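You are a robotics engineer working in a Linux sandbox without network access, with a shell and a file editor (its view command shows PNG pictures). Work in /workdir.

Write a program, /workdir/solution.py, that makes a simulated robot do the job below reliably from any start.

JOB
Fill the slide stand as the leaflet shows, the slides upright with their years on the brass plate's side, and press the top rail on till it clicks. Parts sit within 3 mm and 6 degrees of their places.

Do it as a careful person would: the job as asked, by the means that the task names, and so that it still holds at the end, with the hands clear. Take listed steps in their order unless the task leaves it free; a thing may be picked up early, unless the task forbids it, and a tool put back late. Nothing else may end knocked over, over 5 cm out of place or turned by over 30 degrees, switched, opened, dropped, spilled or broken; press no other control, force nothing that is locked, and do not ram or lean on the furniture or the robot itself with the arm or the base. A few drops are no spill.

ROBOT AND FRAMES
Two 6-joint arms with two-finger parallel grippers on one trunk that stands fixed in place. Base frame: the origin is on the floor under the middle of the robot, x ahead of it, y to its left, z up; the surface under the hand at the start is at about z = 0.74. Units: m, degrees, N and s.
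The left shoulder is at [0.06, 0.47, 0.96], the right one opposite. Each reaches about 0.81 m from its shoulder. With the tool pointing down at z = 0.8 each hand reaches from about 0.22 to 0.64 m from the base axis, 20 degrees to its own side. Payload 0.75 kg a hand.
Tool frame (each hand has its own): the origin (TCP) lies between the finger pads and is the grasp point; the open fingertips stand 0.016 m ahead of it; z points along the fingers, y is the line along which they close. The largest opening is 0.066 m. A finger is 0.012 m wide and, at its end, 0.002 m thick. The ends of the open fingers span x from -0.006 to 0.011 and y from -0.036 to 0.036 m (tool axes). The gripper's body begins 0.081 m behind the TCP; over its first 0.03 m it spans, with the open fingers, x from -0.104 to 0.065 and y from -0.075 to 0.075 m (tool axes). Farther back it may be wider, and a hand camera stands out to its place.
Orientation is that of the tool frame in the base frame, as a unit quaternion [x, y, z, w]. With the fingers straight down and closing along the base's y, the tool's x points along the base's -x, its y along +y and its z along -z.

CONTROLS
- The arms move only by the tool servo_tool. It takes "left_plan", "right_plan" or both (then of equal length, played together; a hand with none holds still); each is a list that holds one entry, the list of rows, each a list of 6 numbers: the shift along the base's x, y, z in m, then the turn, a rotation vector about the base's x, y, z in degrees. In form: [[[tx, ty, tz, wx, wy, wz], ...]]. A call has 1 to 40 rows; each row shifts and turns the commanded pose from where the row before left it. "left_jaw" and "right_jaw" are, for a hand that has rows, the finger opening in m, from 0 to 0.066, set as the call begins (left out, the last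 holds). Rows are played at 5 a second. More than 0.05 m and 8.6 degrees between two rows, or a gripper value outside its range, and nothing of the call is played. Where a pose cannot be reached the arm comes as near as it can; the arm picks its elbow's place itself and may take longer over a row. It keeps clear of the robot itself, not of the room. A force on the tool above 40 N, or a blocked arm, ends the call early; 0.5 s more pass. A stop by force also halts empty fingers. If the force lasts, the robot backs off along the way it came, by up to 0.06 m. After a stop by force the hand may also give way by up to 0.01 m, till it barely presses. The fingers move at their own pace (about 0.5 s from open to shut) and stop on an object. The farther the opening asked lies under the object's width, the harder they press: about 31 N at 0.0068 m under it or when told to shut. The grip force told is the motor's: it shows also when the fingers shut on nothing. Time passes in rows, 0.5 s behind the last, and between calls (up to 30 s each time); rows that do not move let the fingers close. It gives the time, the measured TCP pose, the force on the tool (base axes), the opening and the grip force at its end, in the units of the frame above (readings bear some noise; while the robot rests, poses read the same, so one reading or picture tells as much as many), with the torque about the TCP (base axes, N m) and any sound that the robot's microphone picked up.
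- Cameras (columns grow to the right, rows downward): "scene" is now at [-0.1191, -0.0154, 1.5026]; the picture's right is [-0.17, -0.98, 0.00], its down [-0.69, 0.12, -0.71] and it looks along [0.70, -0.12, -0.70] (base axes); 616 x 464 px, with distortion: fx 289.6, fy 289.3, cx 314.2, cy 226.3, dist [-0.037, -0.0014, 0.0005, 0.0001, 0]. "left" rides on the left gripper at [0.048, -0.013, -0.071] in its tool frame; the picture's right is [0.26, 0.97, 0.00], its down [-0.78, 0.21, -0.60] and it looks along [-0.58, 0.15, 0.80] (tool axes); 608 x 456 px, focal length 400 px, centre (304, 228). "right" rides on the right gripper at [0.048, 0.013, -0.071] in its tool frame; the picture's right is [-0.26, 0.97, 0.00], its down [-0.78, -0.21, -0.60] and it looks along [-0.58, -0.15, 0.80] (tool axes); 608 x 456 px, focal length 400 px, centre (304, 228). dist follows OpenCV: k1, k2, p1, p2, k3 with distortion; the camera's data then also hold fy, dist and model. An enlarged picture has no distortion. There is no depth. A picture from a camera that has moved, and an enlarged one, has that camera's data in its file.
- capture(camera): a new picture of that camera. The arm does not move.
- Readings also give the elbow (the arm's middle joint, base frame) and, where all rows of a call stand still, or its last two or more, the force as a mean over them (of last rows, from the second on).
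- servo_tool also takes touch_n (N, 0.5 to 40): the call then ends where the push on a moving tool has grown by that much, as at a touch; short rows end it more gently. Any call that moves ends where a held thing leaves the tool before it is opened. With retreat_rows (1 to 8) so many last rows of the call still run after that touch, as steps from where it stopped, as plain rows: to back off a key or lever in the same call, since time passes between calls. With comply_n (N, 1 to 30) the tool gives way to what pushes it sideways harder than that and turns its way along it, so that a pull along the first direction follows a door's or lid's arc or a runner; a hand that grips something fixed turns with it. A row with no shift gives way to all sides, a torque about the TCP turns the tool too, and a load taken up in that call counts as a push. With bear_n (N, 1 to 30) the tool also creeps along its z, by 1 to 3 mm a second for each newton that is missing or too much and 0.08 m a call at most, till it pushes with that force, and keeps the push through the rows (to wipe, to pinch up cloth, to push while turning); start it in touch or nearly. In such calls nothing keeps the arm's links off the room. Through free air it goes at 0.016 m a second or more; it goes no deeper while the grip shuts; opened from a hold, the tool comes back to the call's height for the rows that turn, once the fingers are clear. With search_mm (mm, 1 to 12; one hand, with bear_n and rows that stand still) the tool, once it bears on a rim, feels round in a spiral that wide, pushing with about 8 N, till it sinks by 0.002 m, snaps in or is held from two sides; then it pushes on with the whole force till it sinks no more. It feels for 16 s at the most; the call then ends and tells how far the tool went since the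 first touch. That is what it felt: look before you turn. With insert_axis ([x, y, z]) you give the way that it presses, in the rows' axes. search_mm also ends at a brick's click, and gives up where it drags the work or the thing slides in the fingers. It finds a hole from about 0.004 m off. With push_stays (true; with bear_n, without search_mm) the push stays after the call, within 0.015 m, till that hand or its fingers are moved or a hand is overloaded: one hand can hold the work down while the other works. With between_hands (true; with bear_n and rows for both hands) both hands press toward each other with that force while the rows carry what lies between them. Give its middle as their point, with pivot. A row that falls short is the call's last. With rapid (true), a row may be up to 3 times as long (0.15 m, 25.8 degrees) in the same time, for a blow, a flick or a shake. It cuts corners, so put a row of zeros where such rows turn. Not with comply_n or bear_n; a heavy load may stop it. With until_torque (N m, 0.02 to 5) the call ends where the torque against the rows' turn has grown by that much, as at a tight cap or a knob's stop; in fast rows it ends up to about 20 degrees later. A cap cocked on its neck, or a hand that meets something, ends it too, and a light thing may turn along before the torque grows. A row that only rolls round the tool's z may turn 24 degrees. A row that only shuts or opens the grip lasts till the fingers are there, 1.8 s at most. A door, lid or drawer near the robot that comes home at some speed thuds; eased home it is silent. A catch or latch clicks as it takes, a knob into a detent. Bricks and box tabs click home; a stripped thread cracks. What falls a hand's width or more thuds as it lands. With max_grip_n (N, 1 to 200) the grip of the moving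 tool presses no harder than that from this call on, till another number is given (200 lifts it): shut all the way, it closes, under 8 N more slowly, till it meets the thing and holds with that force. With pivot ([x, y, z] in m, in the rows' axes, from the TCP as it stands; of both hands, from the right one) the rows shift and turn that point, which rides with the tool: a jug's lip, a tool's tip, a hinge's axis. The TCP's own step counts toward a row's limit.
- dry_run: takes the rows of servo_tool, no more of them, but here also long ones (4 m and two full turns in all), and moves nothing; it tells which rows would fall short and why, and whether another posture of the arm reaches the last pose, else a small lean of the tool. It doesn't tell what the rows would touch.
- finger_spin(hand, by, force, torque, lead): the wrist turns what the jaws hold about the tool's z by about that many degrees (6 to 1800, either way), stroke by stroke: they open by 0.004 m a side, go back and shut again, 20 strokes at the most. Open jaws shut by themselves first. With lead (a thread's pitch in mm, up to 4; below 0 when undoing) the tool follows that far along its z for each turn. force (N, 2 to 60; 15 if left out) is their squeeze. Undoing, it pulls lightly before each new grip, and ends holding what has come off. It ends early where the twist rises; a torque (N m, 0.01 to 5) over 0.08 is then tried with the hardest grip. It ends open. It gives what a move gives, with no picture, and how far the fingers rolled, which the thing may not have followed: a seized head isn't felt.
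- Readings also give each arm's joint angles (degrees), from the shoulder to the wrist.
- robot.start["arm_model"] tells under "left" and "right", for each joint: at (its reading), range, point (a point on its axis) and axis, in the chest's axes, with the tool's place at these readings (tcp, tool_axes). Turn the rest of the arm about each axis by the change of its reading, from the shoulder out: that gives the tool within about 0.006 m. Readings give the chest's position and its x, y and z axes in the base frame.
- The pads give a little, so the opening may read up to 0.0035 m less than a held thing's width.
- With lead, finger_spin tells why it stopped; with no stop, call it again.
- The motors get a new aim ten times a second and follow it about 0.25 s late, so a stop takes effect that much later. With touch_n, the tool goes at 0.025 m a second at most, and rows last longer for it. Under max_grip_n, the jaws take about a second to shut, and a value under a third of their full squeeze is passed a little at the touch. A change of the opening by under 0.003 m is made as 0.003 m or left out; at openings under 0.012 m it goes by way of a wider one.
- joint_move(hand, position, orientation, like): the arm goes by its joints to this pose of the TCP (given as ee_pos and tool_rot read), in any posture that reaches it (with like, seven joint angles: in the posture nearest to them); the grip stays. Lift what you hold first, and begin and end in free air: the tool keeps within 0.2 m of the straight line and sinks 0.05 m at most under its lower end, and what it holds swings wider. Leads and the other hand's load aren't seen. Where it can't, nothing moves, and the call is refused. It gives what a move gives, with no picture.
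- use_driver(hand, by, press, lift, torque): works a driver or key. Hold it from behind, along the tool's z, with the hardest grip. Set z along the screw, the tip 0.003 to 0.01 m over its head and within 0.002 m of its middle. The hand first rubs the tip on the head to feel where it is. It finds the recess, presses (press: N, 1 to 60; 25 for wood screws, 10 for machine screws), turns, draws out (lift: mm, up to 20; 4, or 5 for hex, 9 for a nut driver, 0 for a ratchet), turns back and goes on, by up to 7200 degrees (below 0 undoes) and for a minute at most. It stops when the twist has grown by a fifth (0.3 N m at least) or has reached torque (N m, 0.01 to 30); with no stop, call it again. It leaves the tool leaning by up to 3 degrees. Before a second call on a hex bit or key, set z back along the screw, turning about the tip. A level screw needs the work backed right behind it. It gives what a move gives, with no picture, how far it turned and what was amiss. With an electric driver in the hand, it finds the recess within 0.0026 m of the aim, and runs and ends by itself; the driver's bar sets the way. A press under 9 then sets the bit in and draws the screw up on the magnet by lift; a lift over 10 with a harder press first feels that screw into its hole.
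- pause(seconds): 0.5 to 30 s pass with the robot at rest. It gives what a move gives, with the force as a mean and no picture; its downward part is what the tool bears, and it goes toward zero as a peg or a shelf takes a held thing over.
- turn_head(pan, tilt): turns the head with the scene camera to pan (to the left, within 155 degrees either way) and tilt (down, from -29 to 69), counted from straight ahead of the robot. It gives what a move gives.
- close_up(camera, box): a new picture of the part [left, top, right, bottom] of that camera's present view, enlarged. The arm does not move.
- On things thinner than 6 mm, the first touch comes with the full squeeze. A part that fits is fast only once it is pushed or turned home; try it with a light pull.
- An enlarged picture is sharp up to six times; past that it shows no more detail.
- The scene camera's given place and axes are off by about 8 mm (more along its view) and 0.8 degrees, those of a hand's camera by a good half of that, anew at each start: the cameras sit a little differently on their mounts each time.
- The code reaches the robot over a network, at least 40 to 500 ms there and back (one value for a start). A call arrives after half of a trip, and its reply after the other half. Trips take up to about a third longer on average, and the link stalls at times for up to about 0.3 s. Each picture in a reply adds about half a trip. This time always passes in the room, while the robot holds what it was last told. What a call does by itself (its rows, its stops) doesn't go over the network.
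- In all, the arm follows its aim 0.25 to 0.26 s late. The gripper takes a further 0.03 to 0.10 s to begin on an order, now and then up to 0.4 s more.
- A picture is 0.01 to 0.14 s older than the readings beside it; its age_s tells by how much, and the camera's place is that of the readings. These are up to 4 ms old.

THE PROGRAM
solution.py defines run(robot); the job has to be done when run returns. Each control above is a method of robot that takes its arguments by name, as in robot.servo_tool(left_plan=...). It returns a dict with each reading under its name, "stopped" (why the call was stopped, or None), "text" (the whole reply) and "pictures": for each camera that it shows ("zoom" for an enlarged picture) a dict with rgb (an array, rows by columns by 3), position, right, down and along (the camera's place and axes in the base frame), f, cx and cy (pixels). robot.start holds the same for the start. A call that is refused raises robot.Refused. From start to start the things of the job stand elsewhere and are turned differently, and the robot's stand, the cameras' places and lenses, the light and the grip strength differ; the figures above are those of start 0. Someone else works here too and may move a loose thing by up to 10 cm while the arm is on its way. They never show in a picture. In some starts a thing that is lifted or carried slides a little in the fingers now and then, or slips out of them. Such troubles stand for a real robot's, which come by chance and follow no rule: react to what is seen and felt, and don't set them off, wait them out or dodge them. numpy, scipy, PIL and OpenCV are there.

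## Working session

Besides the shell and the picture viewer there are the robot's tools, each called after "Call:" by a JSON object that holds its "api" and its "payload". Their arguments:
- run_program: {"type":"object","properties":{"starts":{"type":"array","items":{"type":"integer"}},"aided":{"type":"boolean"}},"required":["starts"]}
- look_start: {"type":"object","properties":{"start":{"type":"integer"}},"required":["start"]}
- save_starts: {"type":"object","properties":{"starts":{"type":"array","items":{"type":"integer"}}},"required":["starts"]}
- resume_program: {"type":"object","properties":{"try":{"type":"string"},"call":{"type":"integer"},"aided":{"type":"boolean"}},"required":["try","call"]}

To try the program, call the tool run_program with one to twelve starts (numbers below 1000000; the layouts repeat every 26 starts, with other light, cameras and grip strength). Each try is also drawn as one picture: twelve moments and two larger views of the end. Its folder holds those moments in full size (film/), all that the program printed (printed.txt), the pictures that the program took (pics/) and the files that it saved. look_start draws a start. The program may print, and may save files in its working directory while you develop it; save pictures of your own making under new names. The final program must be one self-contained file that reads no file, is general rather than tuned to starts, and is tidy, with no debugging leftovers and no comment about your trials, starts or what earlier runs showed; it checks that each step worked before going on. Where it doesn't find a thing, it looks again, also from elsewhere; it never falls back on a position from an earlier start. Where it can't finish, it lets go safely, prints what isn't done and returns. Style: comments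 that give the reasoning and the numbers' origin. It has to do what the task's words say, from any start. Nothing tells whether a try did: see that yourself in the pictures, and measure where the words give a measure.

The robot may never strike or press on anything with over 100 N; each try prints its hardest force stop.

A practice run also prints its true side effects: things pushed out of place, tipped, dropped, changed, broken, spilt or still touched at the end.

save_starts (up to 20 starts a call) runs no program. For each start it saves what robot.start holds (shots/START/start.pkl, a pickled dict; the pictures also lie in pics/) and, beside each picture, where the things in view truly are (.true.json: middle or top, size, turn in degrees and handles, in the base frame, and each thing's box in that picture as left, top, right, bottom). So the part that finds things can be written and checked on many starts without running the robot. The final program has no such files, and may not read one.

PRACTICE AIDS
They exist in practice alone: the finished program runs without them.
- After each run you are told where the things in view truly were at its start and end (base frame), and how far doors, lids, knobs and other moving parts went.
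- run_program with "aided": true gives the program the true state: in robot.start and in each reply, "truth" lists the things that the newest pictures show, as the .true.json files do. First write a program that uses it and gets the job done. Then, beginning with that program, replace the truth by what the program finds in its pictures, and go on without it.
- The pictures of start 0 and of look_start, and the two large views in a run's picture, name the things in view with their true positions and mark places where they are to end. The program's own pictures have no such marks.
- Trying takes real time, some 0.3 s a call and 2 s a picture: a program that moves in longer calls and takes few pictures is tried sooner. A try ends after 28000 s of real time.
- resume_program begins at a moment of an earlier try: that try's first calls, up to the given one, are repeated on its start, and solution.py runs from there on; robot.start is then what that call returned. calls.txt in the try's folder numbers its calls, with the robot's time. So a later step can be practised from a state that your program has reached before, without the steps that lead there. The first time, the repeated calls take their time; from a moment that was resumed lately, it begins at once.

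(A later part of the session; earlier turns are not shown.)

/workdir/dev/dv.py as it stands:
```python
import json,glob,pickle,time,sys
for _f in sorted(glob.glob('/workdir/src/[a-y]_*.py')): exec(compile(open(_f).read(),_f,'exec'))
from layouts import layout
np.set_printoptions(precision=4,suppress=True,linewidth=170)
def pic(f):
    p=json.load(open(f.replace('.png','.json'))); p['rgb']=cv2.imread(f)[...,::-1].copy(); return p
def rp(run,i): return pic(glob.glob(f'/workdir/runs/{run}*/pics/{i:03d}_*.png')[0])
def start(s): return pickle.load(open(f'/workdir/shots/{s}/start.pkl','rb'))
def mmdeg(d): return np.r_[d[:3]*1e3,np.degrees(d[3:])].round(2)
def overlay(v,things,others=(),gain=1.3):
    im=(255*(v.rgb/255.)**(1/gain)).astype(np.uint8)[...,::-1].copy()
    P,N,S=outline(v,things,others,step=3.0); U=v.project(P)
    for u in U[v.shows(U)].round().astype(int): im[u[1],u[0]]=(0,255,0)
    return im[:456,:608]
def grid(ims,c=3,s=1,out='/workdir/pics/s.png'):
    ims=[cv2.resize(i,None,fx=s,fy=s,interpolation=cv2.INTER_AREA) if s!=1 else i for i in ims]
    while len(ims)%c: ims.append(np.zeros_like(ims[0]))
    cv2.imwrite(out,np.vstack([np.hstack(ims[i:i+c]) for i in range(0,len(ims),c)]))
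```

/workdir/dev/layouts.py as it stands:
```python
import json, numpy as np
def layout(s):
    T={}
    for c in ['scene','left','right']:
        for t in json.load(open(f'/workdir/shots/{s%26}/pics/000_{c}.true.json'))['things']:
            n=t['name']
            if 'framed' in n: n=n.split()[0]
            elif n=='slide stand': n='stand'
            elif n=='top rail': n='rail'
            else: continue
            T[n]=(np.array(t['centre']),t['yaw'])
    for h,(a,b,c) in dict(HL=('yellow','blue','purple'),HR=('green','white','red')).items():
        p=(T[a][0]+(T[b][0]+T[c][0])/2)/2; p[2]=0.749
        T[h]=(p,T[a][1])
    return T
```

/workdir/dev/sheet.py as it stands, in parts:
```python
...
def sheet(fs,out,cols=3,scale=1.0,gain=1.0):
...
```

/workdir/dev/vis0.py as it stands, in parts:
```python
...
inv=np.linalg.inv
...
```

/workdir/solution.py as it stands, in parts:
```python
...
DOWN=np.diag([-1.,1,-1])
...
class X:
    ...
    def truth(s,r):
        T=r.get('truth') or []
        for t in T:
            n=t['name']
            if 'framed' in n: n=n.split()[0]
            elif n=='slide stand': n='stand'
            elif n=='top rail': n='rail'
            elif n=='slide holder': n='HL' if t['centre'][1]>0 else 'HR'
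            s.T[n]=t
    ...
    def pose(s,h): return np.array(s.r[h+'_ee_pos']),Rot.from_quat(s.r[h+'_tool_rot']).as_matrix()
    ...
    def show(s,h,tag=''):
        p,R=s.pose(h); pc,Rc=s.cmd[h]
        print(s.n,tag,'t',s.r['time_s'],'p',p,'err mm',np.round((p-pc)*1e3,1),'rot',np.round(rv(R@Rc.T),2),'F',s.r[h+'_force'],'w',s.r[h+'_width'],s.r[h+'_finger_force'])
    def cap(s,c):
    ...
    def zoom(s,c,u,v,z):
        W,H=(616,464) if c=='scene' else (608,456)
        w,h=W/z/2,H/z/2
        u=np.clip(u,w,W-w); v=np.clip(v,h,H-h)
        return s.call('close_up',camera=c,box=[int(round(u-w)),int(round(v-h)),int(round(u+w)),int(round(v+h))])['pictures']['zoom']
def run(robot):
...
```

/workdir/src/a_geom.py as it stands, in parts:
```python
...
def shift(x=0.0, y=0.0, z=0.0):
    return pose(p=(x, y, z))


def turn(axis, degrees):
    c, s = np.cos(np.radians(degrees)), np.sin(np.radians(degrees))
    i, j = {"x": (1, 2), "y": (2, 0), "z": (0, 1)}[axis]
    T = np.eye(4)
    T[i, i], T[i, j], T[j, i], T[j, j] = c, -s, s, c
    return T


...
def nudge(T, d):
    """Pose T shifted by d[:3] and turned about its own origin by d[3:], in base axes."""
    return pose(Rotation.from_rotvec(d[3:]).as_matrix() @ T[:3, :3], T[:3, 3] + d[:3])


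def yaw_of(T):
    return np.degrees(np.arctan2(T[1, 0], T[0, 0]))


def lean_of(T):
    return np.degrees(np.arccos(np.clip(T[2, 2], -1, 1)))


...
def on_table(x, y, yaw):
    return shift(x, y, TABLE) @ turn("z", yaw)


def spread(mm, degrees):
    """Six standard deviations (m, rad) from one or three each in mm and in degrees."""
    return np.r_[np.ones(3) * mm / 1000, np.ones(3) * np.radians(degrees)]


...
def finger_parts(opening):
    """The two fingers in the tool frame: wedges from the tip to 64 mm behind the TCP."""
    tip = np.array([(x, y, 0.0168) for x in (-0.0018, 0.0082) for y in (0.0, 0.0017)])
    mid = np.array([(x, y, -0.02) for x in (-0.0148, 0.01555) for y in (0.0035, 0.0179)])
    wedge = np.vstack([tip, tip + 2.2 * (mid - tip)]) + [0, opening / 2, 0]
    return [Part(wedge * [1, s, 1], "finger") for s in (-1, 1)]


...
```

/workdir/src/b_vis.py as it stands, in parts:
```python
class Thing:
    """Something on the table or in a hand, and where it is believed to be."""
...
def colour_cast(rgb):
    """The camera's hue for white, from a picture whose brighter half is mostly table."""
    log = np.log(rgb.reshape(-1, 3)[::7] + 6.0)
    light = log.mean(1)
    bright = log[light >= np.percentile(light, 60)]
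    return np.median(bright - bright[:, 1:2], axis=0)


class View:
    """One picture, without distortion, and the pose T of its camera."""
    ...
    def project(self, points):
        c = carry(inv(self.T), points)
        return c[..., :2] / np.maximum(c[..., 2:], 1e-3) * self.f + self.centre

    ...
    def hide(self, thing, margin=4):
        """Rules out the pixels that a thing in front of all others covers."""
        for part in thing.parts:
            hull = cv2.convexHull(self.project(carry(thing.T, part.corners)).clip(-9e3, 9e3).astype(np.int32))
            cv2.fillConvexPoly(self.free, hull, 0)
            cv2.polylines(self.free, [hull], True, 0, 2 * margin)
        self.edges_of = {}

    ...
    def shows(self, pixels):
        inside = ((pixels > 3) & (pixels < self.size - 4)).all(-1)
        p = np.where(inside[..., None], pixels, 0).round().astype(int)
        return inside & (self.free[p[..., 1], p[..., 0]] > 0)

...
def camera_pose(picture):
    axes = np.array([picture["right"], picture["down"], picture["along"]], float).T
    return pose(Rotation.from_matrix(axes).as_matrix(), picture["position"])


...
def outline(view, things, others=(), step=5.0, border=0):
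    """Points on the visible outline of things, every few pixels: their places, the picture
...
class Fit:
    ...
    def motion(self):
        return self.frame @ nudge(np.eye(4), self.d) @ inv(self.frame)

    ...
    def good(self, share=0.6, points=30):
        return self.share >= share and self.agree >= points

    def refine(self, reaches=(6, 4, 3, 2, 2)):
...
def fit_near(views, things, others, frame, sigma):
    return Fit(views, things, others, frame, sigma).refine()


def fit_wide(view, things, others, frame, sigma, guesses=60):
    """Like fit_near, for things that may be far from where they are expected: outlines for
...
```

View /workdir/pics/s.png

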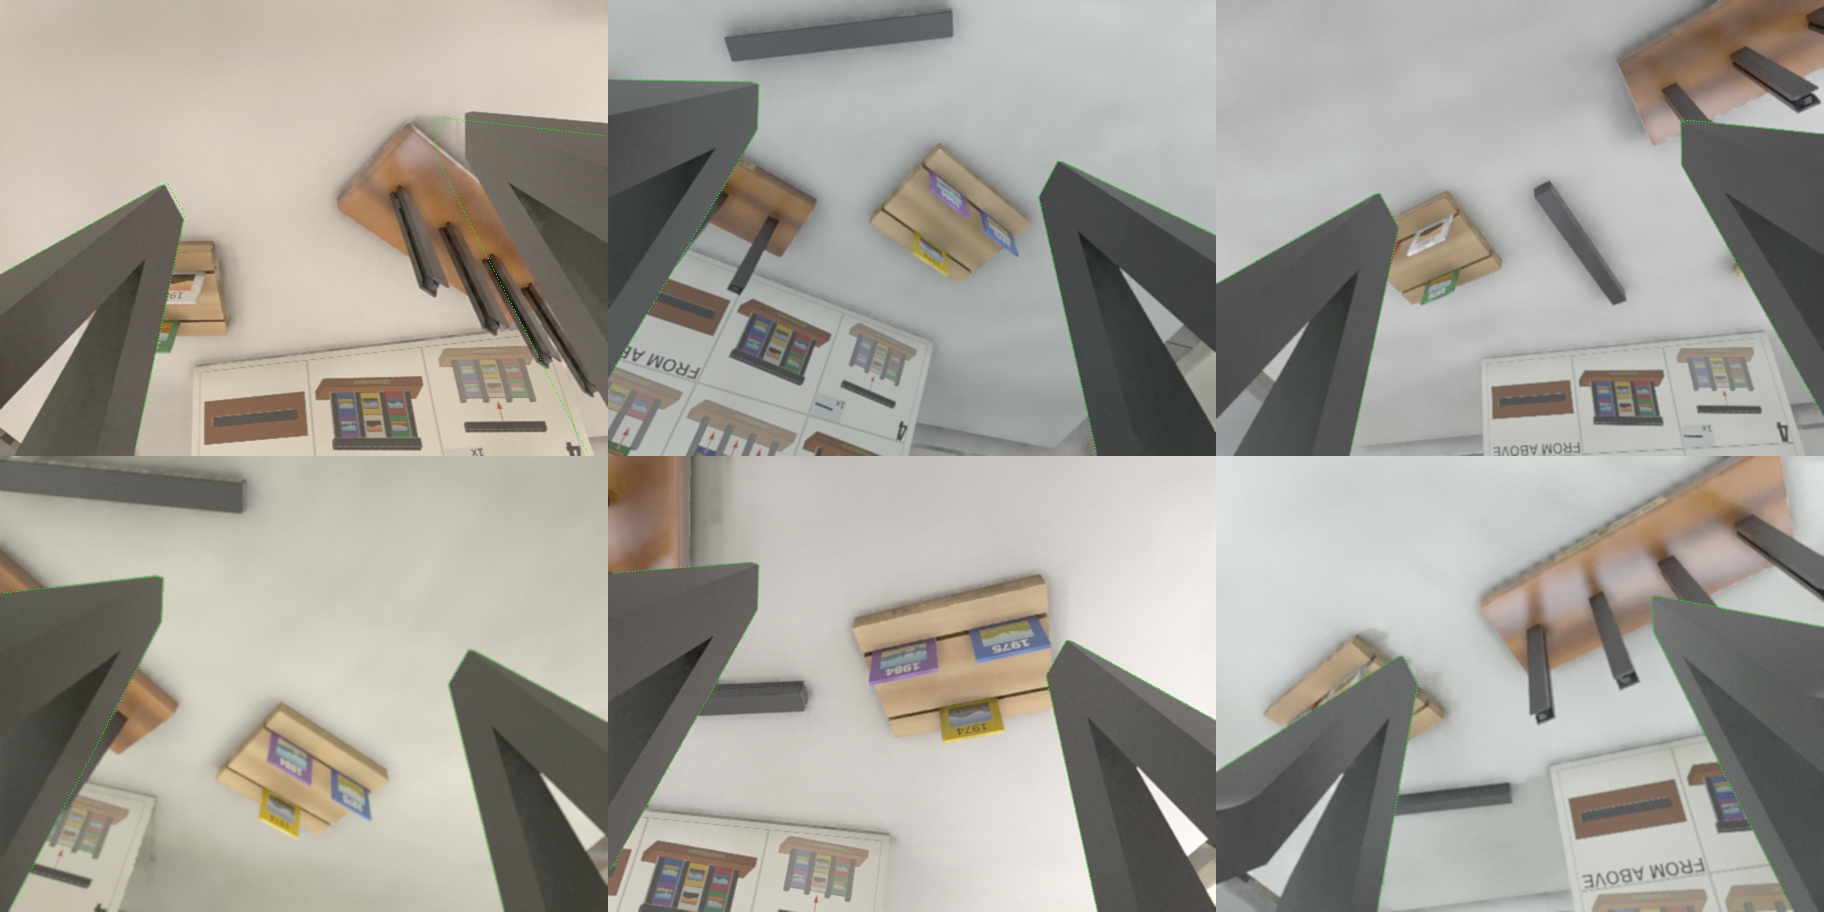

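```bash
cd /workdir; cat > src/c_arm.py <<'E'


# --------------------------------------------------------------------------------------
# The arms
# --------------------------------------------------------------------------------------
SHOULDER = {"left": np.array([0.06, 0.47, 0.96]), "right": np.array([0.06, -0.47, 0.96])}
UPPER_ARM, FOREARM, HAND = 0.3058, 0.3, 0.2     # from the arm model in robot.start
UPPER_ARM_BEND = 11.2                           # degrees; the elbow stands ahead of the upper arm
OPEN = 0.066
CLEAR = 0.965       # TCP height at which a hanging slide passes the posts (0.872) with 4 cm to spare


class Trouble(Exception):
    """A step did not work out; the text says how."""


def posture(side, T):
    """Shoulder-to-wrist distance and the six joint angles (elbow up) for a tool pose."""
    x, y, z = T[:3, 3] - HAND * T[:3, 2] - SHOULDER[side]
    stretch, slope = norm([x, y, z]), np.degrees(np.arctan2(np.hypot(x, y), z))
    upper, fore = (np.degrees(np.arccos(np.clip((a * a + stretch ** 2 - b * b) / (2 * a * stretch), -1, 1)))
                   for a, b in ((UPPER_ARM, FOREARM), (FOREARM, UPPER_ARM)))
    waist, shoulder = np.degrees(np.arctan2(y, x)), slope - upper - UPPER_ARM_BEND
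    M = inv(turn("z", waist) @ turn("y", slope + fore)) @ T
    wrist = np.degrees([np.arctan2(M[1, 2], M[0, 2]), np.arccos(np.clip(M[2, 2], -1, 1)), np.arctan2(M[2, 1], -M[2, 0])])
    return stretch, np.array([waist, shoulder, slope + fore - shoulder, *wrist])


def slack(side, T):
    """How far (m) a pose is inside the arm's range; a degree counts as 3 mm. The limits are
    those of the arm model, and 0.6 m for the stretched arm."""
    stretch, q = posture(side, T)
    return min(0.6 - stretch, 0.003 * min(70 - q[1], 126 - q[4], q[4] - 15, 175 - abs(q[5])))


def route(side, A, B, step, degrees=8.0):
    """Poses along the straight way from A to B; the wrist rolls the way round that is open."""
    axis = np.cross(A[:3, 2], B[:3, 2])
    tilt = axis * np.arctan2(norm(axis), A[:3, 2] @ B[:3, 2]) / max(norm(axis), 1e-9)
    roll = yaw_of(inv(nudge(A, np.r_[0, 0, 0, tilt])) @ B)
    roll += 360 * round((posture(side, B)[1][5] - posture(side, A)[1][5] - roll) / 360)
    d = np.r_[B[:3, 3] - A[:3, 3], tilt]
    n = int(np.ceil(max(norm(d[:3]) / step, np.hypot(np.degrees(norm(tilt)), roll) / degrees, 0.1)))
    return [nudge(A, d * s) @ turn("z", roll * s) for s in np.arange(1, n + 1) / n]


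def at_height(T, z):
    return shift(z=z - T[2, 3]) @ T


class Link:
    """The robot and its newest readings."""

    def __init__(self, robot):
        self.robot, self.now = robot, robot.start

    def call(self, control, **arguments):
        reply = getattr(self.robot, control)(**arguments)
        if "left_ee_pos" in reply:
            self.now = reply
        return reply


class Arm:
    """One arm. Three poses of its tool are kept apart: the commanded one, the one the motors
    read (joint friction lies between the two), and the true one, which only the camera shows.
    All targets given to the methods are true poses."""

    def __init__(self, link, side):
        self.link, self.side = link, side
        self.command = pose(DOWN, self.read[:3, 3]) if lean_of(self.read) > 177 else self.read
        self.lag = np.array([0, 0, -0.0045, 0, 0, 0])       # command less reading after coming down
        self.errors = []                                    # (reading, true pose less reading)
        self.jaw, self.load = OPEN, None
        picture = link.now["pictures"][side]
        self.mount = inv(self.read) @ camera_pose(picture)
        self.cast = colour_cast(picture["rgb"])
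        self.home = pose(DOWN, (0.28, 0.44 * np.sign(SHOULDER[side][1]), 1.06))

    def reading(self, name):
        return self.link.now[f"{self.side}_{name}"]

    @property
    def read(self):
        return pose(Rotation.from_quat(self.reading("tool_rot")).as_matrix(), self.reading("ee_pos"))

    def error(self, T):
        """True pose less reading near T, from the looks taken so far: near and recent ones
        count most. Unseen errors are taken to be zero."""
        total, weights = np.zeros(6), 1e-5
        for age, (where, error) in enumerate(reversed(self.errors)):
            d = gap(T, nudge(where, error))
            weight = 0.7 ** min(age, 6) / (0.03 + norm(d[:3]) / 0.05 + norm(d[3:]) / 0.4) ** 3
            total, weights = total + weight * error, weights + weight
        return total / weights

    @property
    def true(self):
        if self.errors and np.array_equal(self.errors[-1][0], self.read):
            return nudge(*self.errors[-1])
        return nudge(self.read, self.error(nudge(self.read, self.error(self.read))))

    def learn(self, true):
        self.errors = [e for e in self.errors if not np.array_equal(e[0], self.read)]
        self.errors.append((self.read, gap(true, self.read)))

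    def to_reading(self, T):
        return nudge(T, -self.error(T))

    def play(self, poses, jaw=None, **options):
        """Commands these poses, one a row. A stop that was not asked for is trouble."""
        self.jaw = self.jaw if jaw is None else jaw
        for first in range(0, len(poses), 40):
            rows = []
            for T in poses[first:first + 40]:
                d = gap(T, self.command)
                rows.append([*d[:3].tolist(), *np.degrees(d[3:]).tolist()])
                self.command = T
            if jaw is not None:
                options[self.side + "_jaw"] = float(jaw)
            reply = self.link.call("servo_tool", **{self.side + "_plan": [rows]}, **options)
            if reply["stopped"]:
                self.command = nudge(self.read, self.lag)
                if "touch_n" in options:
                    return reply
                raise Trouble(f"the {self.side} arm was stopped: {reply['stopped']}")
        return reply

    def way(self, *commands, step=0.04):
        poses = [self.command]
        for T in commands:
            poses += route(self.side, poses[-1], T, step)
        return poses[1:]

    def grip(self, jaw, **options):
        self.play([self.command] * 3, jaw, **options)
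        return self.reading("width")

    def glide(self, *targets, step=0.04, **options):
        return self.play(self.way(*(nudge(self.to_reading(T), self.lag) for T in targets), step=step), **options)

    def move_by(self, x=0.0, y=0.0, z=0.0, step=0.01, **options):
        return self.play(self.way(shift(x, y, z) @ self.command, step=step), **options)

    def travel(self, target, **options):
        """Up to the clear height, across, and down to the target."""
        here = self.true
        over = at_height(target, max(target[2, 3], CLEAR))
        self.glide(*([at_height(here, CLEAR)] if here[2, 3] < CLEAR - 0.01 else []), over, target, **options)

    def settle(self, target, within=0.0007):
        """Brings the reading onto the target. Friction leaves each joint up to half a degree
        short on the side it came from, so every attempt ends with the same run-in: from 14 mm
        above, with waist and wrist turning the same way. What is left over then repeats, and is
        added to the next command."""
        wanted = self.to_reading(target)
        for _ in range(4):
            aim = nudge(wanted, self.lag)
            swing = shift(*SHOULDER[self.side]) @ turn("z", 0.7) @ shift(*-SHOULDER[self.side])
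            before = shift(z=0.014) @ swing @ aim @ turn("z", 1.0)
            self.play(self.way(before) + [before] + route(self.side, before, aim, 0.006))
            miss = gap(wanted, self.read)
            limit = spread([6, 6, 10], 1.5)
            self.lag = np.clip(self.lag + miss, -limit, limit)
            if norm(miss[:2]) < within and abs(miss[2]) < 2 * within:
                break
        return miss

    def fingers(self, tool):
        return Thing("fingers", finger_parts(self.reading("width")), tool)

    def look(self):
        picture = self.link.call("capture", camera=self.side)["pictures"][self.side]
        view = View(picture, self.cast, self.true @ self.mount)
        view.hide(self.fingers(self.true))
        return view

    def find_mount(self):
        """The camera sits up to 12 mm off its given place; the fingers' outline shows where."""
        view = self.look()
        view.T, view.free[:] = self.mount, 1
        fingers, sigma = [self.fingers(np.eye(4))], spread([4, 4, 7], 0.25)
        fits = [fit_wide(view, fingers, [], self.mount, sigma)]
        fits += [Fit([view], fingers, [], self.mount, sigma, [0, 0, z, 0, 0, 0]).refine((30, 20, 10, 6, 3, 2))
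                 for z in (-0.012, 0, 0.012)]
        fit = max(fits, key=lambda f: f.score)
        if fit.good(0.7):
            self.mount = inv(fit.motion) @ self.mount
        return fit.good(0.7)

    def locate(self, view, things, others=(), mm=7.0, degrees=3.0):
        """Fits the things in the hand camera's view and learns from that where the hand truly
        is. Returns the fit, or None if the things are not where they should be."""
        tool, sigma = self.true, spread(mm, degrees)
        fit = fit_near([view], things, others, tool, sigma)
        if not fit.good(0.8):
            fit = max(fit, fit_wide(view, things, others, tool, sigma), key=lambda f: f.score)
        if not fit.good():
            return None
        self.learn(inv(fit.motion) @ tool)
        view.T = self.true @ self.mount
        return fit
E
cat > dev/build.py <<'E'
import sys,glob
fs=sorted(glob.glob('/workdir/src/[a-z]_*.py'))
if len(sys.argv)>1 and sys.argv[1].startswith('upto='): fs=[f for f in fs if f.split('/')[-1][0]<=sys.argv[1][5]]; sys.argv.pop(1)
open('/workdir/solution.py','w').write(''.join(open(f).read() for f in fs)+''.join('\n\n'+open('/workdir/dev/'+a).read() for a in sys.argv[1:]))
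E
cat > dev/aid.py <<'E'
import pickle, time
np.set_printoptions(precision=4,suppress=True,linewidth=170)
def mmdeg(d): return np.r_[d[:3]*1e3,np.degrees(d[3:])].round(1)
TRUTH={}
def take_truth(r):
    for t in r.get('truth') or []:
        n=t['name']
        if 'framed' in n: n=n.split()[0]
        elif n=='slide stand': n='stand'
        elif n=='top rail': n='rail'
        else: continue
        TRUTH[n]=t
_call=Link.call
NCALL=[0]
def call(self,control,**a):
    r=_call(self,control,**a); take_truth(r); NCALL[0]+=1
    if control not in('capture','close_up'):
        t=r['text'].lower()
        for w in ('thud','click','sound','crack','heard'):
            if w in t: print('   SOUND',NCALL[0],[l for l in t.split('\n') if w in l][0][:200]); break
        if r['stopped']: print('   STOP',NCALL[0],r['stopped'][:200])
    return r
Link.call=call
NOV=[0]
def overlay(v,things,others=(),tag=''):
    im=(255*(v.rgb/255.)**(1/1.3)).astype(np.uint8)[...,::-1].copy()
    P,N,S=outline(v,things,others,step=3.0); U=v.project(P)
    for u in U[v.shows(U)].round().astype(int): im[u[1],u[0]]=(0,255,0)
    cv2.putText(im,f'{NOV[0]} c{NCALL[0]} {tag}',(4,16),0,0.5,(0,0,255),1)
    cv2.imwrite(f'ov_{NOV[0]:03d}.png',im); NOV[0]+=1
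def true_world():
    T=TRUTH; W={}
    W['stand']=Thing('stand',STAND,on_table(*T['stand']['centre'][:2],T['stand']['yaw']))
    if 'rail' in T: W['rail']=Thing('rail',RAIL,on_table(*T['rail']['centre'][:2],T['rail']['yaw']))
    for h,cs in (('left',('blue','purple','yellow')),('right',('white','red','green'))):
        p=(np.array(T[cs[2]]['centre'])+(np.array(T[cs[0]]['centre'])+T[cs[1]]['centre'])/2)/2
        W[h]=Thing(h,HOLDER,on_table(*p[:2],T[cs[0]]['yaw']))
        for c,S in zip(cs,SEATS): W[c]=Thing(c,SLIDE[c],W[h].T@S)
    return W
def show(a,tag=''):
    print(NCALL[0],tag,'t',a.link.now['time_s'],'true',a.true[:3,3],'read-cmd',mmdeg(gap(a.read,a.command)),'F',a.reading('force'),'w',a.reading('width'),a.reading('finger_force'))
def tr(link,*names):
    link.call('capture',camera='scene')
    for n in names: t=TRUTH[n]; print('   truth',n,t['centre'],t['yaw'],t.get('tilt'))
E
cat > dev/e3.py <<'E'
def slide_grip(beta):
    R0=np.array([(0,-1,0),(-1,0,0),(0,0,-1)],float).T
    return shift(z=SIDE/2-0.0085)@turn('x',beta)@pose(R0)@shift(-0.003,0,-0.011)
HOLD={'left':('blue','purple','yellow'),'right':('white','red','green')}
def do_slide(a,W,c,x,beta,done):
    link=a.link
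    G=slide_grip(beta); group=[W[a.side]]+[W[k] for k in HOLD[a.side] if k not in done]
    a.travel(shift(z=0.08)@W[c].T@G,jaw=OPEN)
    v=a.look(); f=a.locate(v,group); overlay(v,group); print('hi',f and (round(f.share,2),f.points,mmdeg(f.d)))
    for k in range(2):
        m=a.settle(shift(z=0.026)@W[c].T@G); v=a.look(); f=a.locate(v,group,mm=3,degrees=1.5); overlay(v,group)
        print('lo',mmdeg(m),f and (round(f.share,2),f.points,mmdeg(f.d)))
    a.glide(W[c].T@G,step=0.008); print('down',mmdeg(gap(a.true,W[c].T@G)))
    a.grip(0.045); show(a,'grip')
    a.move_by(z=0.04); show(a,'lift')
    held=inv(G); S=W['stand']
    over=S.T@shift(x,0,POST_TOP+SIDE/2)
    a.travel(shift(z=0.03)@over@inv(held))
    for k,h in enumerate((0.008,0.008,0.008,None)):
        v=a.look(); sl=Thing(c,SLIDE[c],a.true@held)
        g=fit_wide(v,[sl],[],sl.T,spread(2,[5,3,2])); sl.T=g.motion@sl.T; held=inv(a.true)@sl.T
        v.hide(sl)
        f=a.locate(v,[S],[W[k] for k in done]); sl.T=a.true@held
        v.free[:]=1; overlay(v,[S,sl],[W[k] for k in done])
        print('slide',round(g.share,2),g.points,mmdeg(g.d),'stand',f and (round(f.share,2),f.points,mmdeg(f.d)),'rel',mmdeg(gap(inv(over)@sl.T,np.eye(4))))
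        if h: print('   miss',mmdeg(a.settle(shift(z=h)@over@inv(held))))
    a.move_by(z=-0.038,step=0.005); show(a,'in')
    v=a.look(); overlay(v,[S])
    a.grip(0.06); show(a,'open')
    a.move_by(z=0.05)
    W[c].T=S.T@shift(x,0,BASE_TOP+SIDE/2+(SIDE if c in COLOURS[3:] else 0))
    v=a.look(); overlay(v,[S,W[c]])
    a.travel(a.home); tr(link,c,'stand')
def run(robot):
    link=Link(robot); take_truth(robot.start)
    A={s:Arm(link,s) for s in SHOULDER}
    for a in A.values(): a.travel(a.home); print('mount',a.find_mount())
    link.call('capture',camera='scene'); W=true_world()
    do_slide(A['right'],W,'red',-PITCH,10,[])
    do_slide(A['left'],W,'yellow',0,20,['red'])
    do_slide(A['right'],W,'green',-PITCH,20,['red','yellow'])
E
cd dev; cat > /tmp/b.py <<'E'
import sys; sys.path.insert(0,'/workdir/dev')
from dv import *
exec(open('/workdir/dev/e3.py').read())
st=start(0)
for h in SHOULDER:
    T=pose(Rotation.from_quat(st[h+'_tool_rot']).as_matrix(),st[h+'_ee_pos']); print(posture(h,T),st[h+'_joint angles'])
# least beta for each slide
for s in range(26):
    L=layout(s); o=[]
    for h in HOLD:
        for c in HOLD[h]:
            T=shift(*L[c][0])@turn('z',L[c][1])
            sl=[min(slack(h,shift(z=z)@T@slide_grip(b)) for z in (0,.1)) for b in range(0,45,5)]
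            ok=[b for b,x in zip(range(0,45,5),sl) if x>0.012]
            o.append(f'{c[0]}:{ok[0] if ok else "X%.0f"%(max(sl)*1e3)}')
    S=on_table(*L['stand'][0][:2],L['stand'][1])
    print(s,*o,'| stand',[int(1e3*max(slack(h,S@shift(x,0,.14)@slide_grip(b)) for b in (0,20,40))) for h,x in (('right',-PITCH),('right',0),('left',0),('left',PITCH))])
E
python3 /tmp/b.py
```

```text
(np.float64(0.5229337605988066), array([-53.4058,  23.2201,  71.8448,   0.1132,  85.8521, -53.0711])) [53.4, 23.2, 0.0, 71.9, 0.0, 85.9, 53.0]
(np.float64(0.5024241133217432), array([49.8756,  4.1008, 79.1382, -0.0951, 97.582 , 49.6345])) [49.8, 4.1, 0.0, 79.1, 0.0, 97.6, 49.6]
0 b:0 p:0 y:0 w:0 r:0 g:0 | stand [41, 55, -207, -264]
1 b:0 p:0 y:0 w:0 r:0 g:0 | stand [-22, -80, -90, -98]
2 b:0 p:0 y:0 w:0 r:0 g:0 | stand [-149, -91, 101, 104]
3 b:0 p:0 y:0 w:20 r:0 g:30 | stand [50, 72, -95, -37]
4 b:0 p:0 y:10 w:10 r:0 g:25 | stand [-116, -65, 60, 18]
5 b:0 p:15 y:15 w:0 r:0 g:0 | stand [-22, -80, -104, -106]
6 b:0 p:0 y:0 w:0 r:0 g:0 | stand [-84, -52, 10, -44]
7 b:0 p:0 y:0 w:0 r:0 g:0 | stand [-146, -90, 48, 19]
8 b:0 p:0 y:0 w:0 r:0 g:0 | stand [-91, -132, -89, -55]
9 b:0 p:0 y:5 w:0 r:0 g:0 | stand [-5, -41, -172, -134]
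10 b:0 p:0 y:0 w:0 r:0 g:0 | stand [112, 130, -147, -98]
11 b:0 p:0 y:0 w:0 r:0 g:0 | stand [-56, -7, 41, -6]
12 b:0 p:0 y:10 w:0 r:0 g:20 | stand [35, -14, 43, 84]
13 b:0 p:0 y:15 w:0 r:0 g:0 | stand [42, 42, -41, -98]
14 b:0 p:5 y:5 w:0 r:0 g:0 | stand [15, -41, -207, -216]
15 b:0 p:0 y:0 w:0 r:0 g:5 | stand [12, -45, -89, -103]
16 b:10 p:10 y:25 w:0 r:0 g:0 | stand [-21, -62, 106, 152]
17 b:0 p:0 y:0 w:0 r:0 g:0 | stand [12, 62, -109, -149]
18 b:0 p:5 y:20 w:0 r:0 g:0 | stand [32, -22, -123, -108]
19 b:5 p:35 y:35 w:0 r:0 g:0 | stand [73, 64, -99, -154]
20 b:0 p:0 y:0 w:0 r:0 g:10 | stand [-10, 28, -16, -70]
21 b:0 p:0 y:0 w:0 r:0 g:0 | stand [101, 72, -8, -49]
22 b:0 p:0 y:10 w:0 r:0 g:0 | stand [48, 37, -156, -215]
23 b:0 p:0 y:0 w:0 r:0 g:0 | stand [82, 76, 0, -57]
24 b:0 p:0 y:10 w:10 r:0 g:20 | stand [15, 53, 9, -47]
25 b:0 p:0 y:0 w:0 r:0 g:0 | stand [12, 56, 41, 71]
```

```bash
cd /workdir; python3 dev/build.py aid.py e3.py; python3 -c "import ast;ast.parse(open('solution.py').read())"
```

```text
(no output)
```

Call:
{"api": "run_program", "payload": {"starts": [12], "aided": true}}

```text
start 12: the program ran to its end; ended at 219 s after 113 calls; force stops 0; side effects: none; picture: runs/007_start12/film.png
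truly, at the start (base frame, m): slide stand middle [0.379, 0.036, 0.806], turned 85.0 degrees; red framed slide middle [0.584, -0.28, 0.773], turned -71.0 degrees; yellow framed slide middle [0.597, 0.213, 0.773], turned -120.0 degrees; blue framed slide middle [0.556, 0.281, 0.773], turned -120.0 degrees; green framed slide middle [0.638, -0.221, 0.773], turned -71.0 degrees; white framed slide middle [0.56, -0.208, 0.773], turned -71.0 degrees; purple framed slide middle [0.518, 0.215, 0.773], turned -120.0 degrees; top rail middle [0.553, -0.026, 0.749], turned 75.0 degrees; slide holder middle [0.605, -0.232, 0.749], turned -71.0 degrees
truly, at the end (base frame, m): slide stand middle [0.379, 0.036, 0.806], turned 85.0 degrees; red framed slide middle [0.374, -0.022, 0.787], turned 85.0 degrees; yellow framed slide middle [0.314, 0.098, 0.741], turned 85.0 degrees; blue framed slide middle [0.55, 0.284, 0.773], turned -121.0 degrees; green framed slide middle [0.391, -0.147, 0.741], turned -35.0 degrees; white framed slide middle [0.549, -0.212, 0.773], turned -72.0 degrees; purple framed slide middle [0.512, 0.218, 0.773], turned -120.0 degrees; top rail middle [0.553, -0.026, 0.749], turned 75.0 degrees; slide holder middle [0.594, -0.237, 0.749], turned -72.0 degrees; slide holder middle [0.561, 0.233, 0.749], turned -120.0 degrees
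array([-0.7,  2. ,  4.2, -0.8, -1.9, -0.3])) rel [ 52.  -51.1  43.4  -4.   -8.1  32.6]
   miss [-39.6 -36.    2.1  -4.3   4.1 -31.6]
slide 0.75 114 [ 0.   0.2 -0.3 -0.2 -0.2 -0.1] stand (0.74, 147, array([ 0.2, -1.2, -1.4, -0.1,  0.6,  1. ])) rel [ 44.3 -37.    4.8  -3.5  -5.3  32.3]
   miss [-38.9 -35.6  -2.4  -4.3   3.8 -31.8]
slide 0.75 114 [-0.  -0.1  0.1  0.   0.   0. ] stand (0.72, 145, array([-1. ,  0.2,  0.3, -0. ,  0.2,  0. ])) rel [ 45.2 -37.2  10.8  -3.3  -5.1  32.1]
   miss [-39.3 -35.2   1.6  -4.    3.9 -32. ]
slide 0.74 113 [ 0.3  1.6 -2.  -1.2  0.1  0.1] stand (0.72, 148, array([-0.4,  0.1,  0.3, -0.1,  0.1, -0.1])) rel [ 44.1 -35.7   4.9  -4.8  -5.2  32. ]
68 in t 134.0 true [0.4121 0.0729 0.9012] read-cmd [43.8 41.8  1.7  5.7 -5.  33.8] F [12.3, -13.0, 2.5] w 0.049 19.5
70 open t 136.4 true [0.4117 0.0732 0.9013] read-cmd [43.4 42.1  1.8  5.9 -5.1 33.9] F [-4.7, 4.7, -3.2] w 0.06 0.1
   truth yellow [0.314, 0.098, 0.741] 85.0 90
   truth stand [0.379, 0.036, 0.806] 85.0 0
hi (1.0, 42, array([ 3.2, -0.8, -0.5,  0.7,  0.6,  0.8]))
lo [-0.1 -1.1  1.5  0.1  0.2 -0.3] (0.83, 200, array([ 1.1,  0.2, -1.2, -0.2,  0.1,  0.2]))
lo [-0.6 -1.5 -2.1 -0.1  0.3  0.1] (0.84, 187, array([ 0.3, -0.2,  0.1,  0. ,  0. , -0.1]))
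down [ 0.6  0.2  7.2  0.3 -0.6 -0. ]
88 grip t 171.4 true [ 0.638  -0.2212  0.807 ] read-cmd [-4.6  1.7 -1.8 -0.1  0.5  0.1] F [-12.3, -5.0, 2.1] w 0.049 19.2
89 lift t 173.3 true [ 0.6327 -0.2238  0.822 ] read-cmd [ -9.9  -0.9 -26.8  -1.3   2.8   0.1] F [2.8, 1.5, -7.5] w 0.049 19.2
slide 1.0 109 [ 0.1 -1.2 -5.8  1.  -0.   0.1] stand (0.77, 94, array([ 1. , -7.4, -3.2, -2.2, -0.9,  0.2])) rel [-43.4 -46.7  36.8  -6.6   4.9 -25.8]
   miss [-32.4  27.7   1.7   7.5   1.7  23.6]
slide 0.99 109 [-0.   0.1 -0.1 -0.1  0.   0. ] stand (0.64, 121, array([-2.1, -0.5,  2.6,  0.3,  0.1, -0.2])) rel [-35.9 -33.9   6.2  -3.6   5.9 -24. ]
   miss [-33.4  27.7   1.6   7.5   1.6  23.6]
slide 0.99 109 [-0. -0.  0. -0.  0.  0.] stand None rel [-35.5 -34.9   6.4  -3.4   6.  -24. ]
   miss [-33.1  27.3   1.1   7.3   1.9  23.4]
slide 0.99 109 [-0. -0. -0.  0.  0. -0.] stand None rel [-35.  -34.8   6.9  -3.6   5.8 -23.8]
107 in t 211.6 true [ 0.4034 -0.0572  0.9023] read-cmd [ 39.  -33.9  -7.2  -8.8  -3.  -24.8] F [17.5, 17.8, 0.1] w 0.049 19.3
109 open t 214.5 true [ 0.4032 -0.0575  0.9027] read-cmd [ 38.8 -34.2  -6.8  -8.8  -3.  -24.8] F [8.0, 7.1, 2.0] w 0.06 0.0
   truth green [0.391, -0.147, 0.741] -35.0 90
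   truth stand [0.379, 0.036, 0.806] 85.0 0
```

```bash
cd /workdir; head -45 runs/007_start12/printed.txt; cat > dev/ov.py <<'E'
import sys,glob
from sheet import sheet
run=sys.argv[1]; o=dict(a.split('=') for a in sys.argv[2:] if '=' in a); ids=[a for a in sys.argv[2:] if '=' not in a]
d=glob.glob(f'/workdir/runs/{run}*')[0]
fs=sorted(glob.glob(d+'/**/ov_*.png',recursive=True)); num=lambda f:int(f[-7:-4])
if ids:
    keep=[]
    for a in ids:
        lo,hi=(a.split('-')+[a])[:2]; keep+=[f for f in fs if int(lo)<=num(f)<=int(hi)]
    fs=keep
sheet(fs,'/workdir/pics/s.png',int(o.get('c',3)),float(o.get('s',1)),float(o.get('g',1)))
E
cd dev; python3 ov.py 007 0-8
```

```text
mount True
mount True
hi (0.81, 210, array([-1.1,  0.1,  0.7,  0.1, -0. , -0.2]))
lo [-0.6 -0.2  0.5 -0.1  0.1  0.3] (0.8, 272, array([ 0.6,  0.1, -0.1, -0.1, -0. , -0.1]))
lo [ 0.2 -0.7  1.1 -0.1  0.2  0.3] (0.81, 277, array([-0.4,  0. ,  0.1, -0.1, -0.1, -0. ]))
down [ 0.7  0.7  7.3  0.2 -0.6  0.3]
18 grip t 31.7 true [ 0.5866 -0.2795  0.8078] read-cmd [-2.1  0.5  2.8  0.1  0.5  0.4] F [2.4, 1.1, 4.7] w 0.049 19.2
19 lift t 33.6 true [ 0.5803 -0.282   0.8273] read-cmd [ -8.4  -2.  -17.7  -0.6   2.6   0.2] F [2.7, 1.3, -8.2] w 0.049 19.0
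slide 0.97 96 [ 0.2 -0.3 -6.6  2.2 -0.1 -0.2] stand (0.72, 223, array([-1.1,  0.2, -1.2,  0.2,  0.1, -0.2])) rel [ 0.8 -4.1 18.7  2.3  1.7 -0.2]
   miss [ 1.  -0.5 -0.3  0.4  0.  -0.2]
slide 0.96 96 [-0.   0.1 -0.2 -0.1 -0.1 -0.2] stand (0.72, 234, array([ 0.3, -0.1,  1.9,  0. ,  0.1,  0.1])) rel [ 0.2  1.2 10.  -0.1  0.3  0.1]
   miss [-0.  -0.   0.1  0.2 -0.1  0.4]
slide 0.98 96 [ 0. -0.  0.  0. -0.  0.] stand (0.68, 222, array([ 0. , -0.6, -1.9,  0.1, -0. , -0. ])) rel [-0.8  0.3  6.1  0.   0.3 -0.4]
   miss [ 0.6 -0.1 -0.9  0.2  0.  -0.1]
slide 0.94 96 [ 0.   0.  -0.1 -0.1  0.   0. ] stand (0.7, 236, array([-0. ,  0. ,  0.3, -0.2, -0. ,  0.2])) rel [ 0.4  0.3 10.  -0.1 -0.   0.3]
32 in t 63.1 true [ 0.3708 -0.0238  0.9005] read-cmd [-1.7 -0.6 -9.8 -1.7  1.4  0.1] F [13.1, 17.1, 2.0] w 0.049 19.7
34 open t 66.0 true [ 0.3711 -0.024   0.9004] read-cmd [-1.4 -0.8 -9.9 -1.7  1.2  0.1] F [0.3, -1.8, -1.2] w 0.06 0.0
   truth red [0.374, -0.022, 0.787] 85.0 0
   truth stand [0.379, 0.036, 0.806] 85.0 0
hi (0.93, 109, array([-2.6, -2.6, -0.6, -0.2, -0.8,  2.5]))
lo [-0.5  0.5  0.8  0.1 -0.  -0.1] (0.82, 208, array([ 0.5, -0.8,  1.3, -0.2, -0.1,  0.1]))
lo [-0.5 -0.4  0.4 -0.  -0.2  0.3] (0.82, 209, array([ 0.1,  0.1, -0. , -0. ,  0.1, -0. ]))
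down [ 1.9  0.2  8.2 -0.1 -0.8  0.4]
49 grip t 94.5 true [0.5983 0.2136 0.8067] read-cmd [-0.8  3.4  0.1  0.   0.6 -0.2] F [-3.0, 1.1, 5.5] w 0.049 19.2
50 lift t 96.5 true [0.5912 0.2173 0.8247] read-cmd [ -7.9   7.1 -22.    1.1   2.7  -0.2] F [0.5, -0.1, -8.8] w 0.049 19.6
slide 0.78 114 [-0.5 -2.9 -5.2  5.5 -0.4 -0.9] stand (0.87, 112, array([-0.7,  2. ,  4.2, -0.8, -1.9, -0.3])) rel [ 52.  -51.1  43.4  -4.   -8.1  32.6]
   miss [-39.6 -36.    2.1  -4.3   4.1 -31.6]
slide 0.75 114 [ 0.   0.2 -0.3 -0.2 -0.2 -0.1] stand (0.74, 147, array([ 0.2, -1.2, -1.4, -0.1,  0.6,  1. ])) rel [ 44.3 -37.    4.8  -3.5  -5.3  32.3]
   miss [-38.9 -35.6  -2.4  -4.3   3.8 -31.8]
slide 0.75 114 [-0.  -0.1  0.1  0.   0.   0. ] stand (0.72, 145, array([-1. ,  0.2,  0.3, -0. ,  0.2,  0. ])) rel [ 45.2 -37.2  10.8  -3.3  -5.1  32.1]
   miss [-39.3 -35.2   1.6  -4.    3.9 -32. ]
slide 0.74 113 [ 0.3  1.6 -2.  -1.2  0.1  0.1] stand (0.72, 148, array([-0.4,  0.1,  0.3, -0.1,  0.1, -0.1])) rel [ 44.1 -35.7   4.9  -4.8  -5.2  32. ]
68 in t 134.0 true [0.4121 0.0729 0.9012] read-cmd [43.8 41.8  1.7  5.7 -5.  33.8] F [12.3, -13.0, 2.5] w 0.049 19.5
70 open t 136.4 true [0.4117 0.0732 0.9013] read-cmd [43.4 42.1  1.8  5.9 -5.1 33.9] F [-4.7, 4.7, -3.2] w 0.06 0.1
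   truth yellow [0.314, 0.098, 0.741] 85.0 90
   truth stand [0.379, 0.036, 0.806] 85.0 0
hi (1.0, 42, array([ 3.2, -0.8, -0.5,  0.7,  0.6,  0.8]))
lo [-0.1 -1.1  1.5  0.1  0.2 -0.3] (0.83, 200, array([ 1.1,  0.2, -1.2, -0.2,  0.1,  0.2]))
lo [-0.6 -1.5 -2.1 -0.1  0.3  0.1] (0.84, 187, array([ 0.3, -0.2,  0.1,  0. ,  0. , -0.1]))
down [ 0.6  0.2  7.2  0.3 -0.6 -0. ]
88 grip t 171.4 true [ 0.638  -0.2212  0.807 ] read-cmd [-4.6  1.7 -1.8 -0.1  0.5  0.1] F [-12.3, -5.0, 2.1] w 0.049 19.2
89 lift t 173.3 true [ 0.6327 -0.2238  0.822 ] read-cmd [ -9.9  -0.9 -26.8  -1.3   2.8   0.1] F [2.8, 1.5, -7.5] w 0.049 19.2
slide 1.0 109 [ 0.1 -1.2 -5.8  1.  -0.   0.1] stand (0.77, 94, array([ 1. , -7.4, -3.2, -2.2, -0.9,  0.2])) rel [-43.4 -46.7  36.8  -6.6   4.9 -25.8]
   miss [-32.4  27.7   1.7   7.5   1.7  23.6]
slide 0.99 109 [-0.   0.1 -0.1 -0.1  0.   0. ] stand (0.64, 121, array([-2.1, -0.5,  2.6,  0.3,  0.1, -0.2])) rel [-35.9 -33.9   6.2  -3.6   5.9 -24. ]
```

View /workdir/pics/s.png

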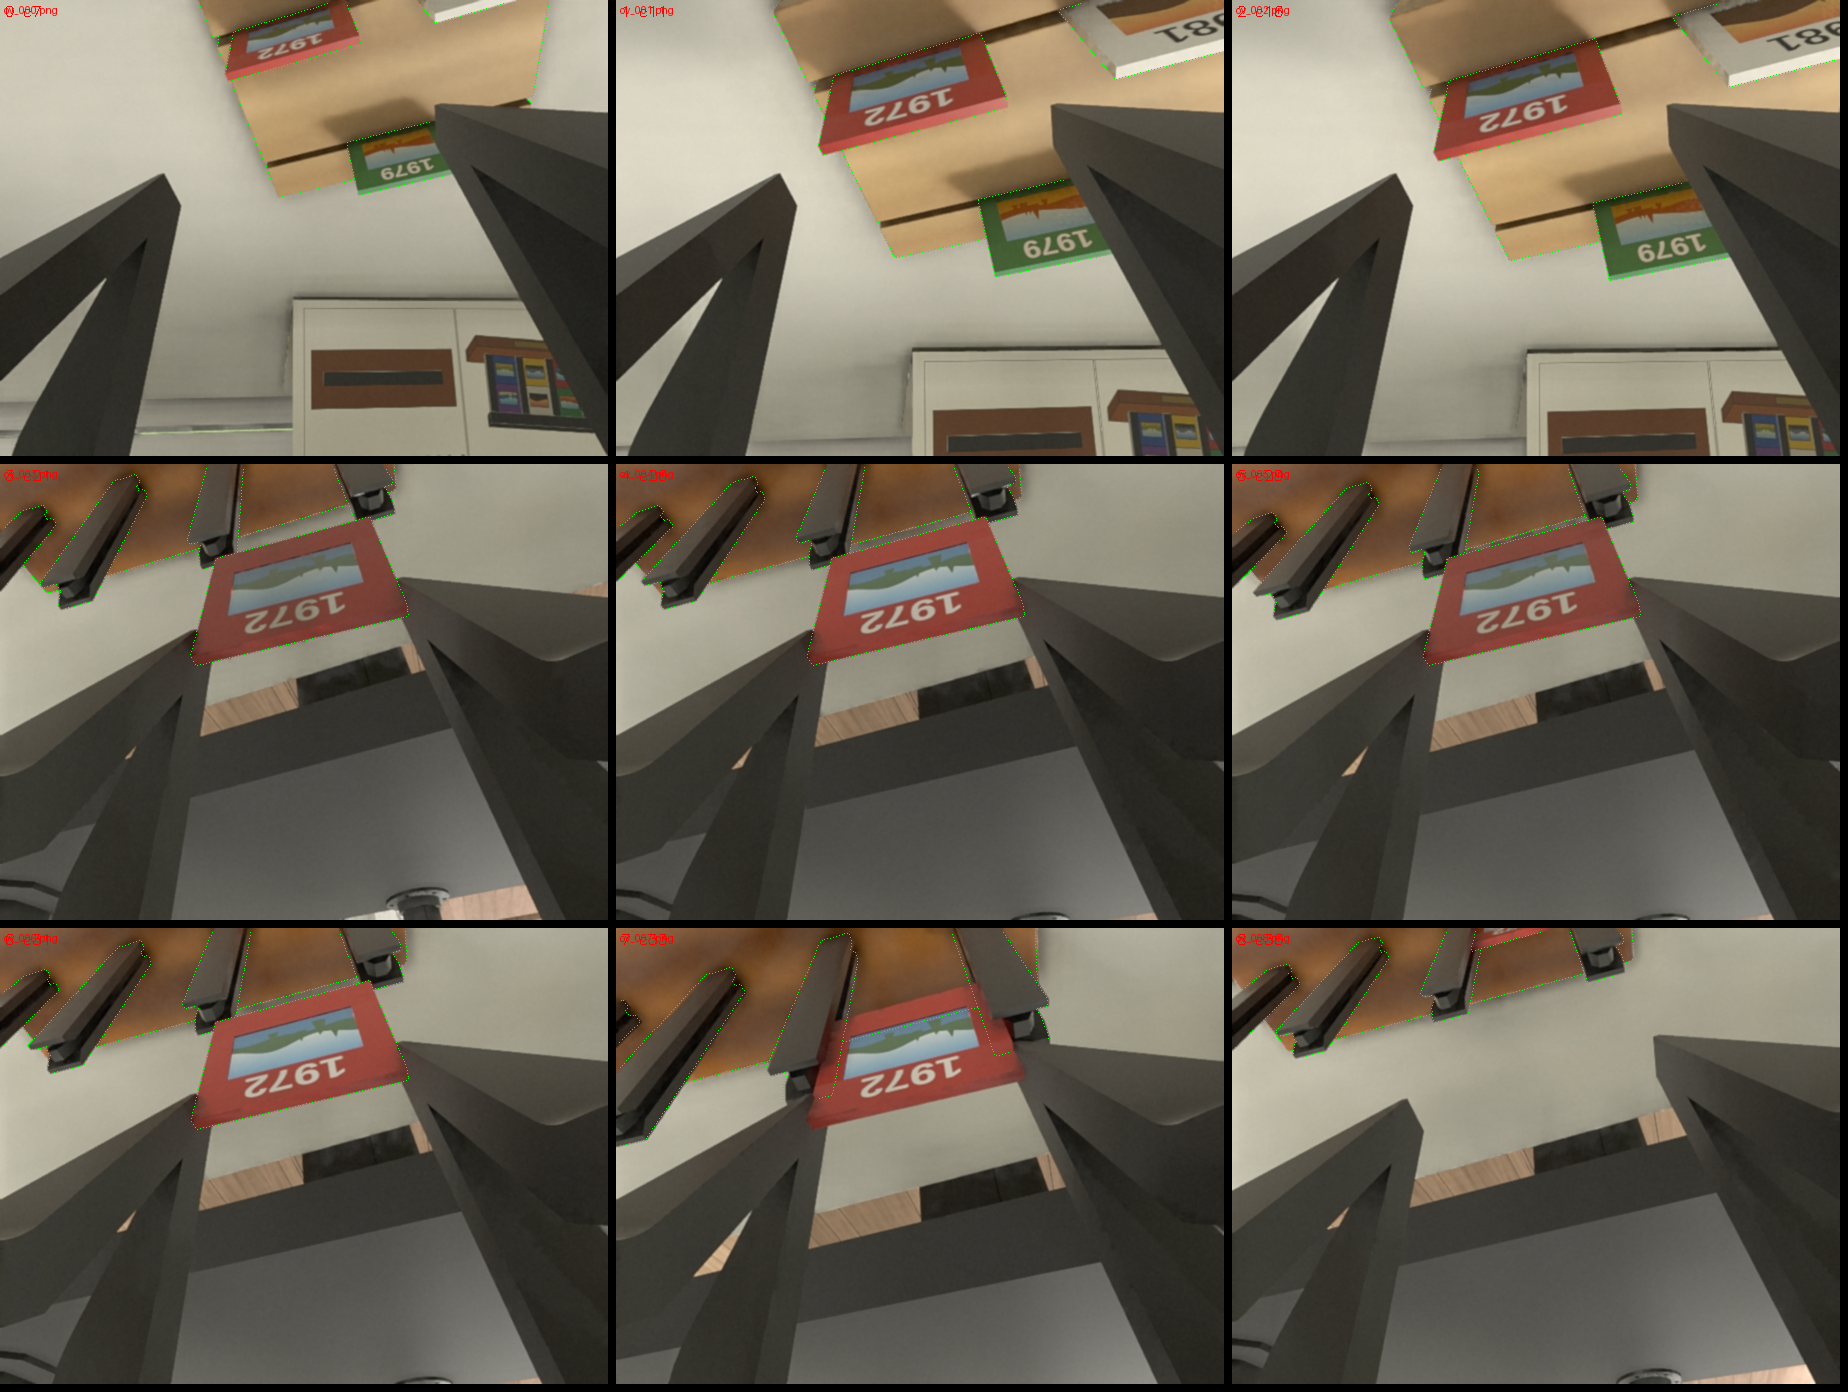

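```bash
cd /workdir/runs/007_start12; ls; sed -n '30,56p' calls.txt | cut -c1-260
```

```text
calls.txt
film
film.png
ov_000.png
ov_001.png
ov_002.png
ov_003.png
ov_004.png
ov_005.png
ov_006.png
ov_007.png
ov_008.png
ov_009.png
ov_010.png
ov_011.png
ov_012.png
ov_013.png
ov_014.png
ov_015.png
ov_016.png
ov_017.png
ov_018.png
ov_019.png
ov_020.png
ov_021.png
ov_022.png
ov_023.png
ov_024.png
ov_025.png
ov_026.png
pics
printed.txt
solution.py
30 58.9 s servo_tool
31 59.2 s capture
32 63.1 s servo_tool
33 63.6 s capture
34 66.0 s servo_tool
35 68.1 s servo_tool
36 68.4 s capture
37 74.6 s servo_tool
38 75.0 s capture
39 78.9 s servo_tool
40 79.3 s capture
41 81.9 s servo_tool
42 83.8 s servo_tool
43 85.8 s servo_tool
44 87.7 s servo_tool
45 88.1 s capture
46 90.3 s servo_tool
47 90.7 s capture
48 92.8 s servo_tool
49 94.5 s servo_tool
50 96.5 s servo_tool
51 101.4 s servo_tool
52 101.8 s capture
53 104.9 s servo_tool
54 107.0 s servo_tool
55 108.9 s servo_tool
56 110.8 s servo_tool
```

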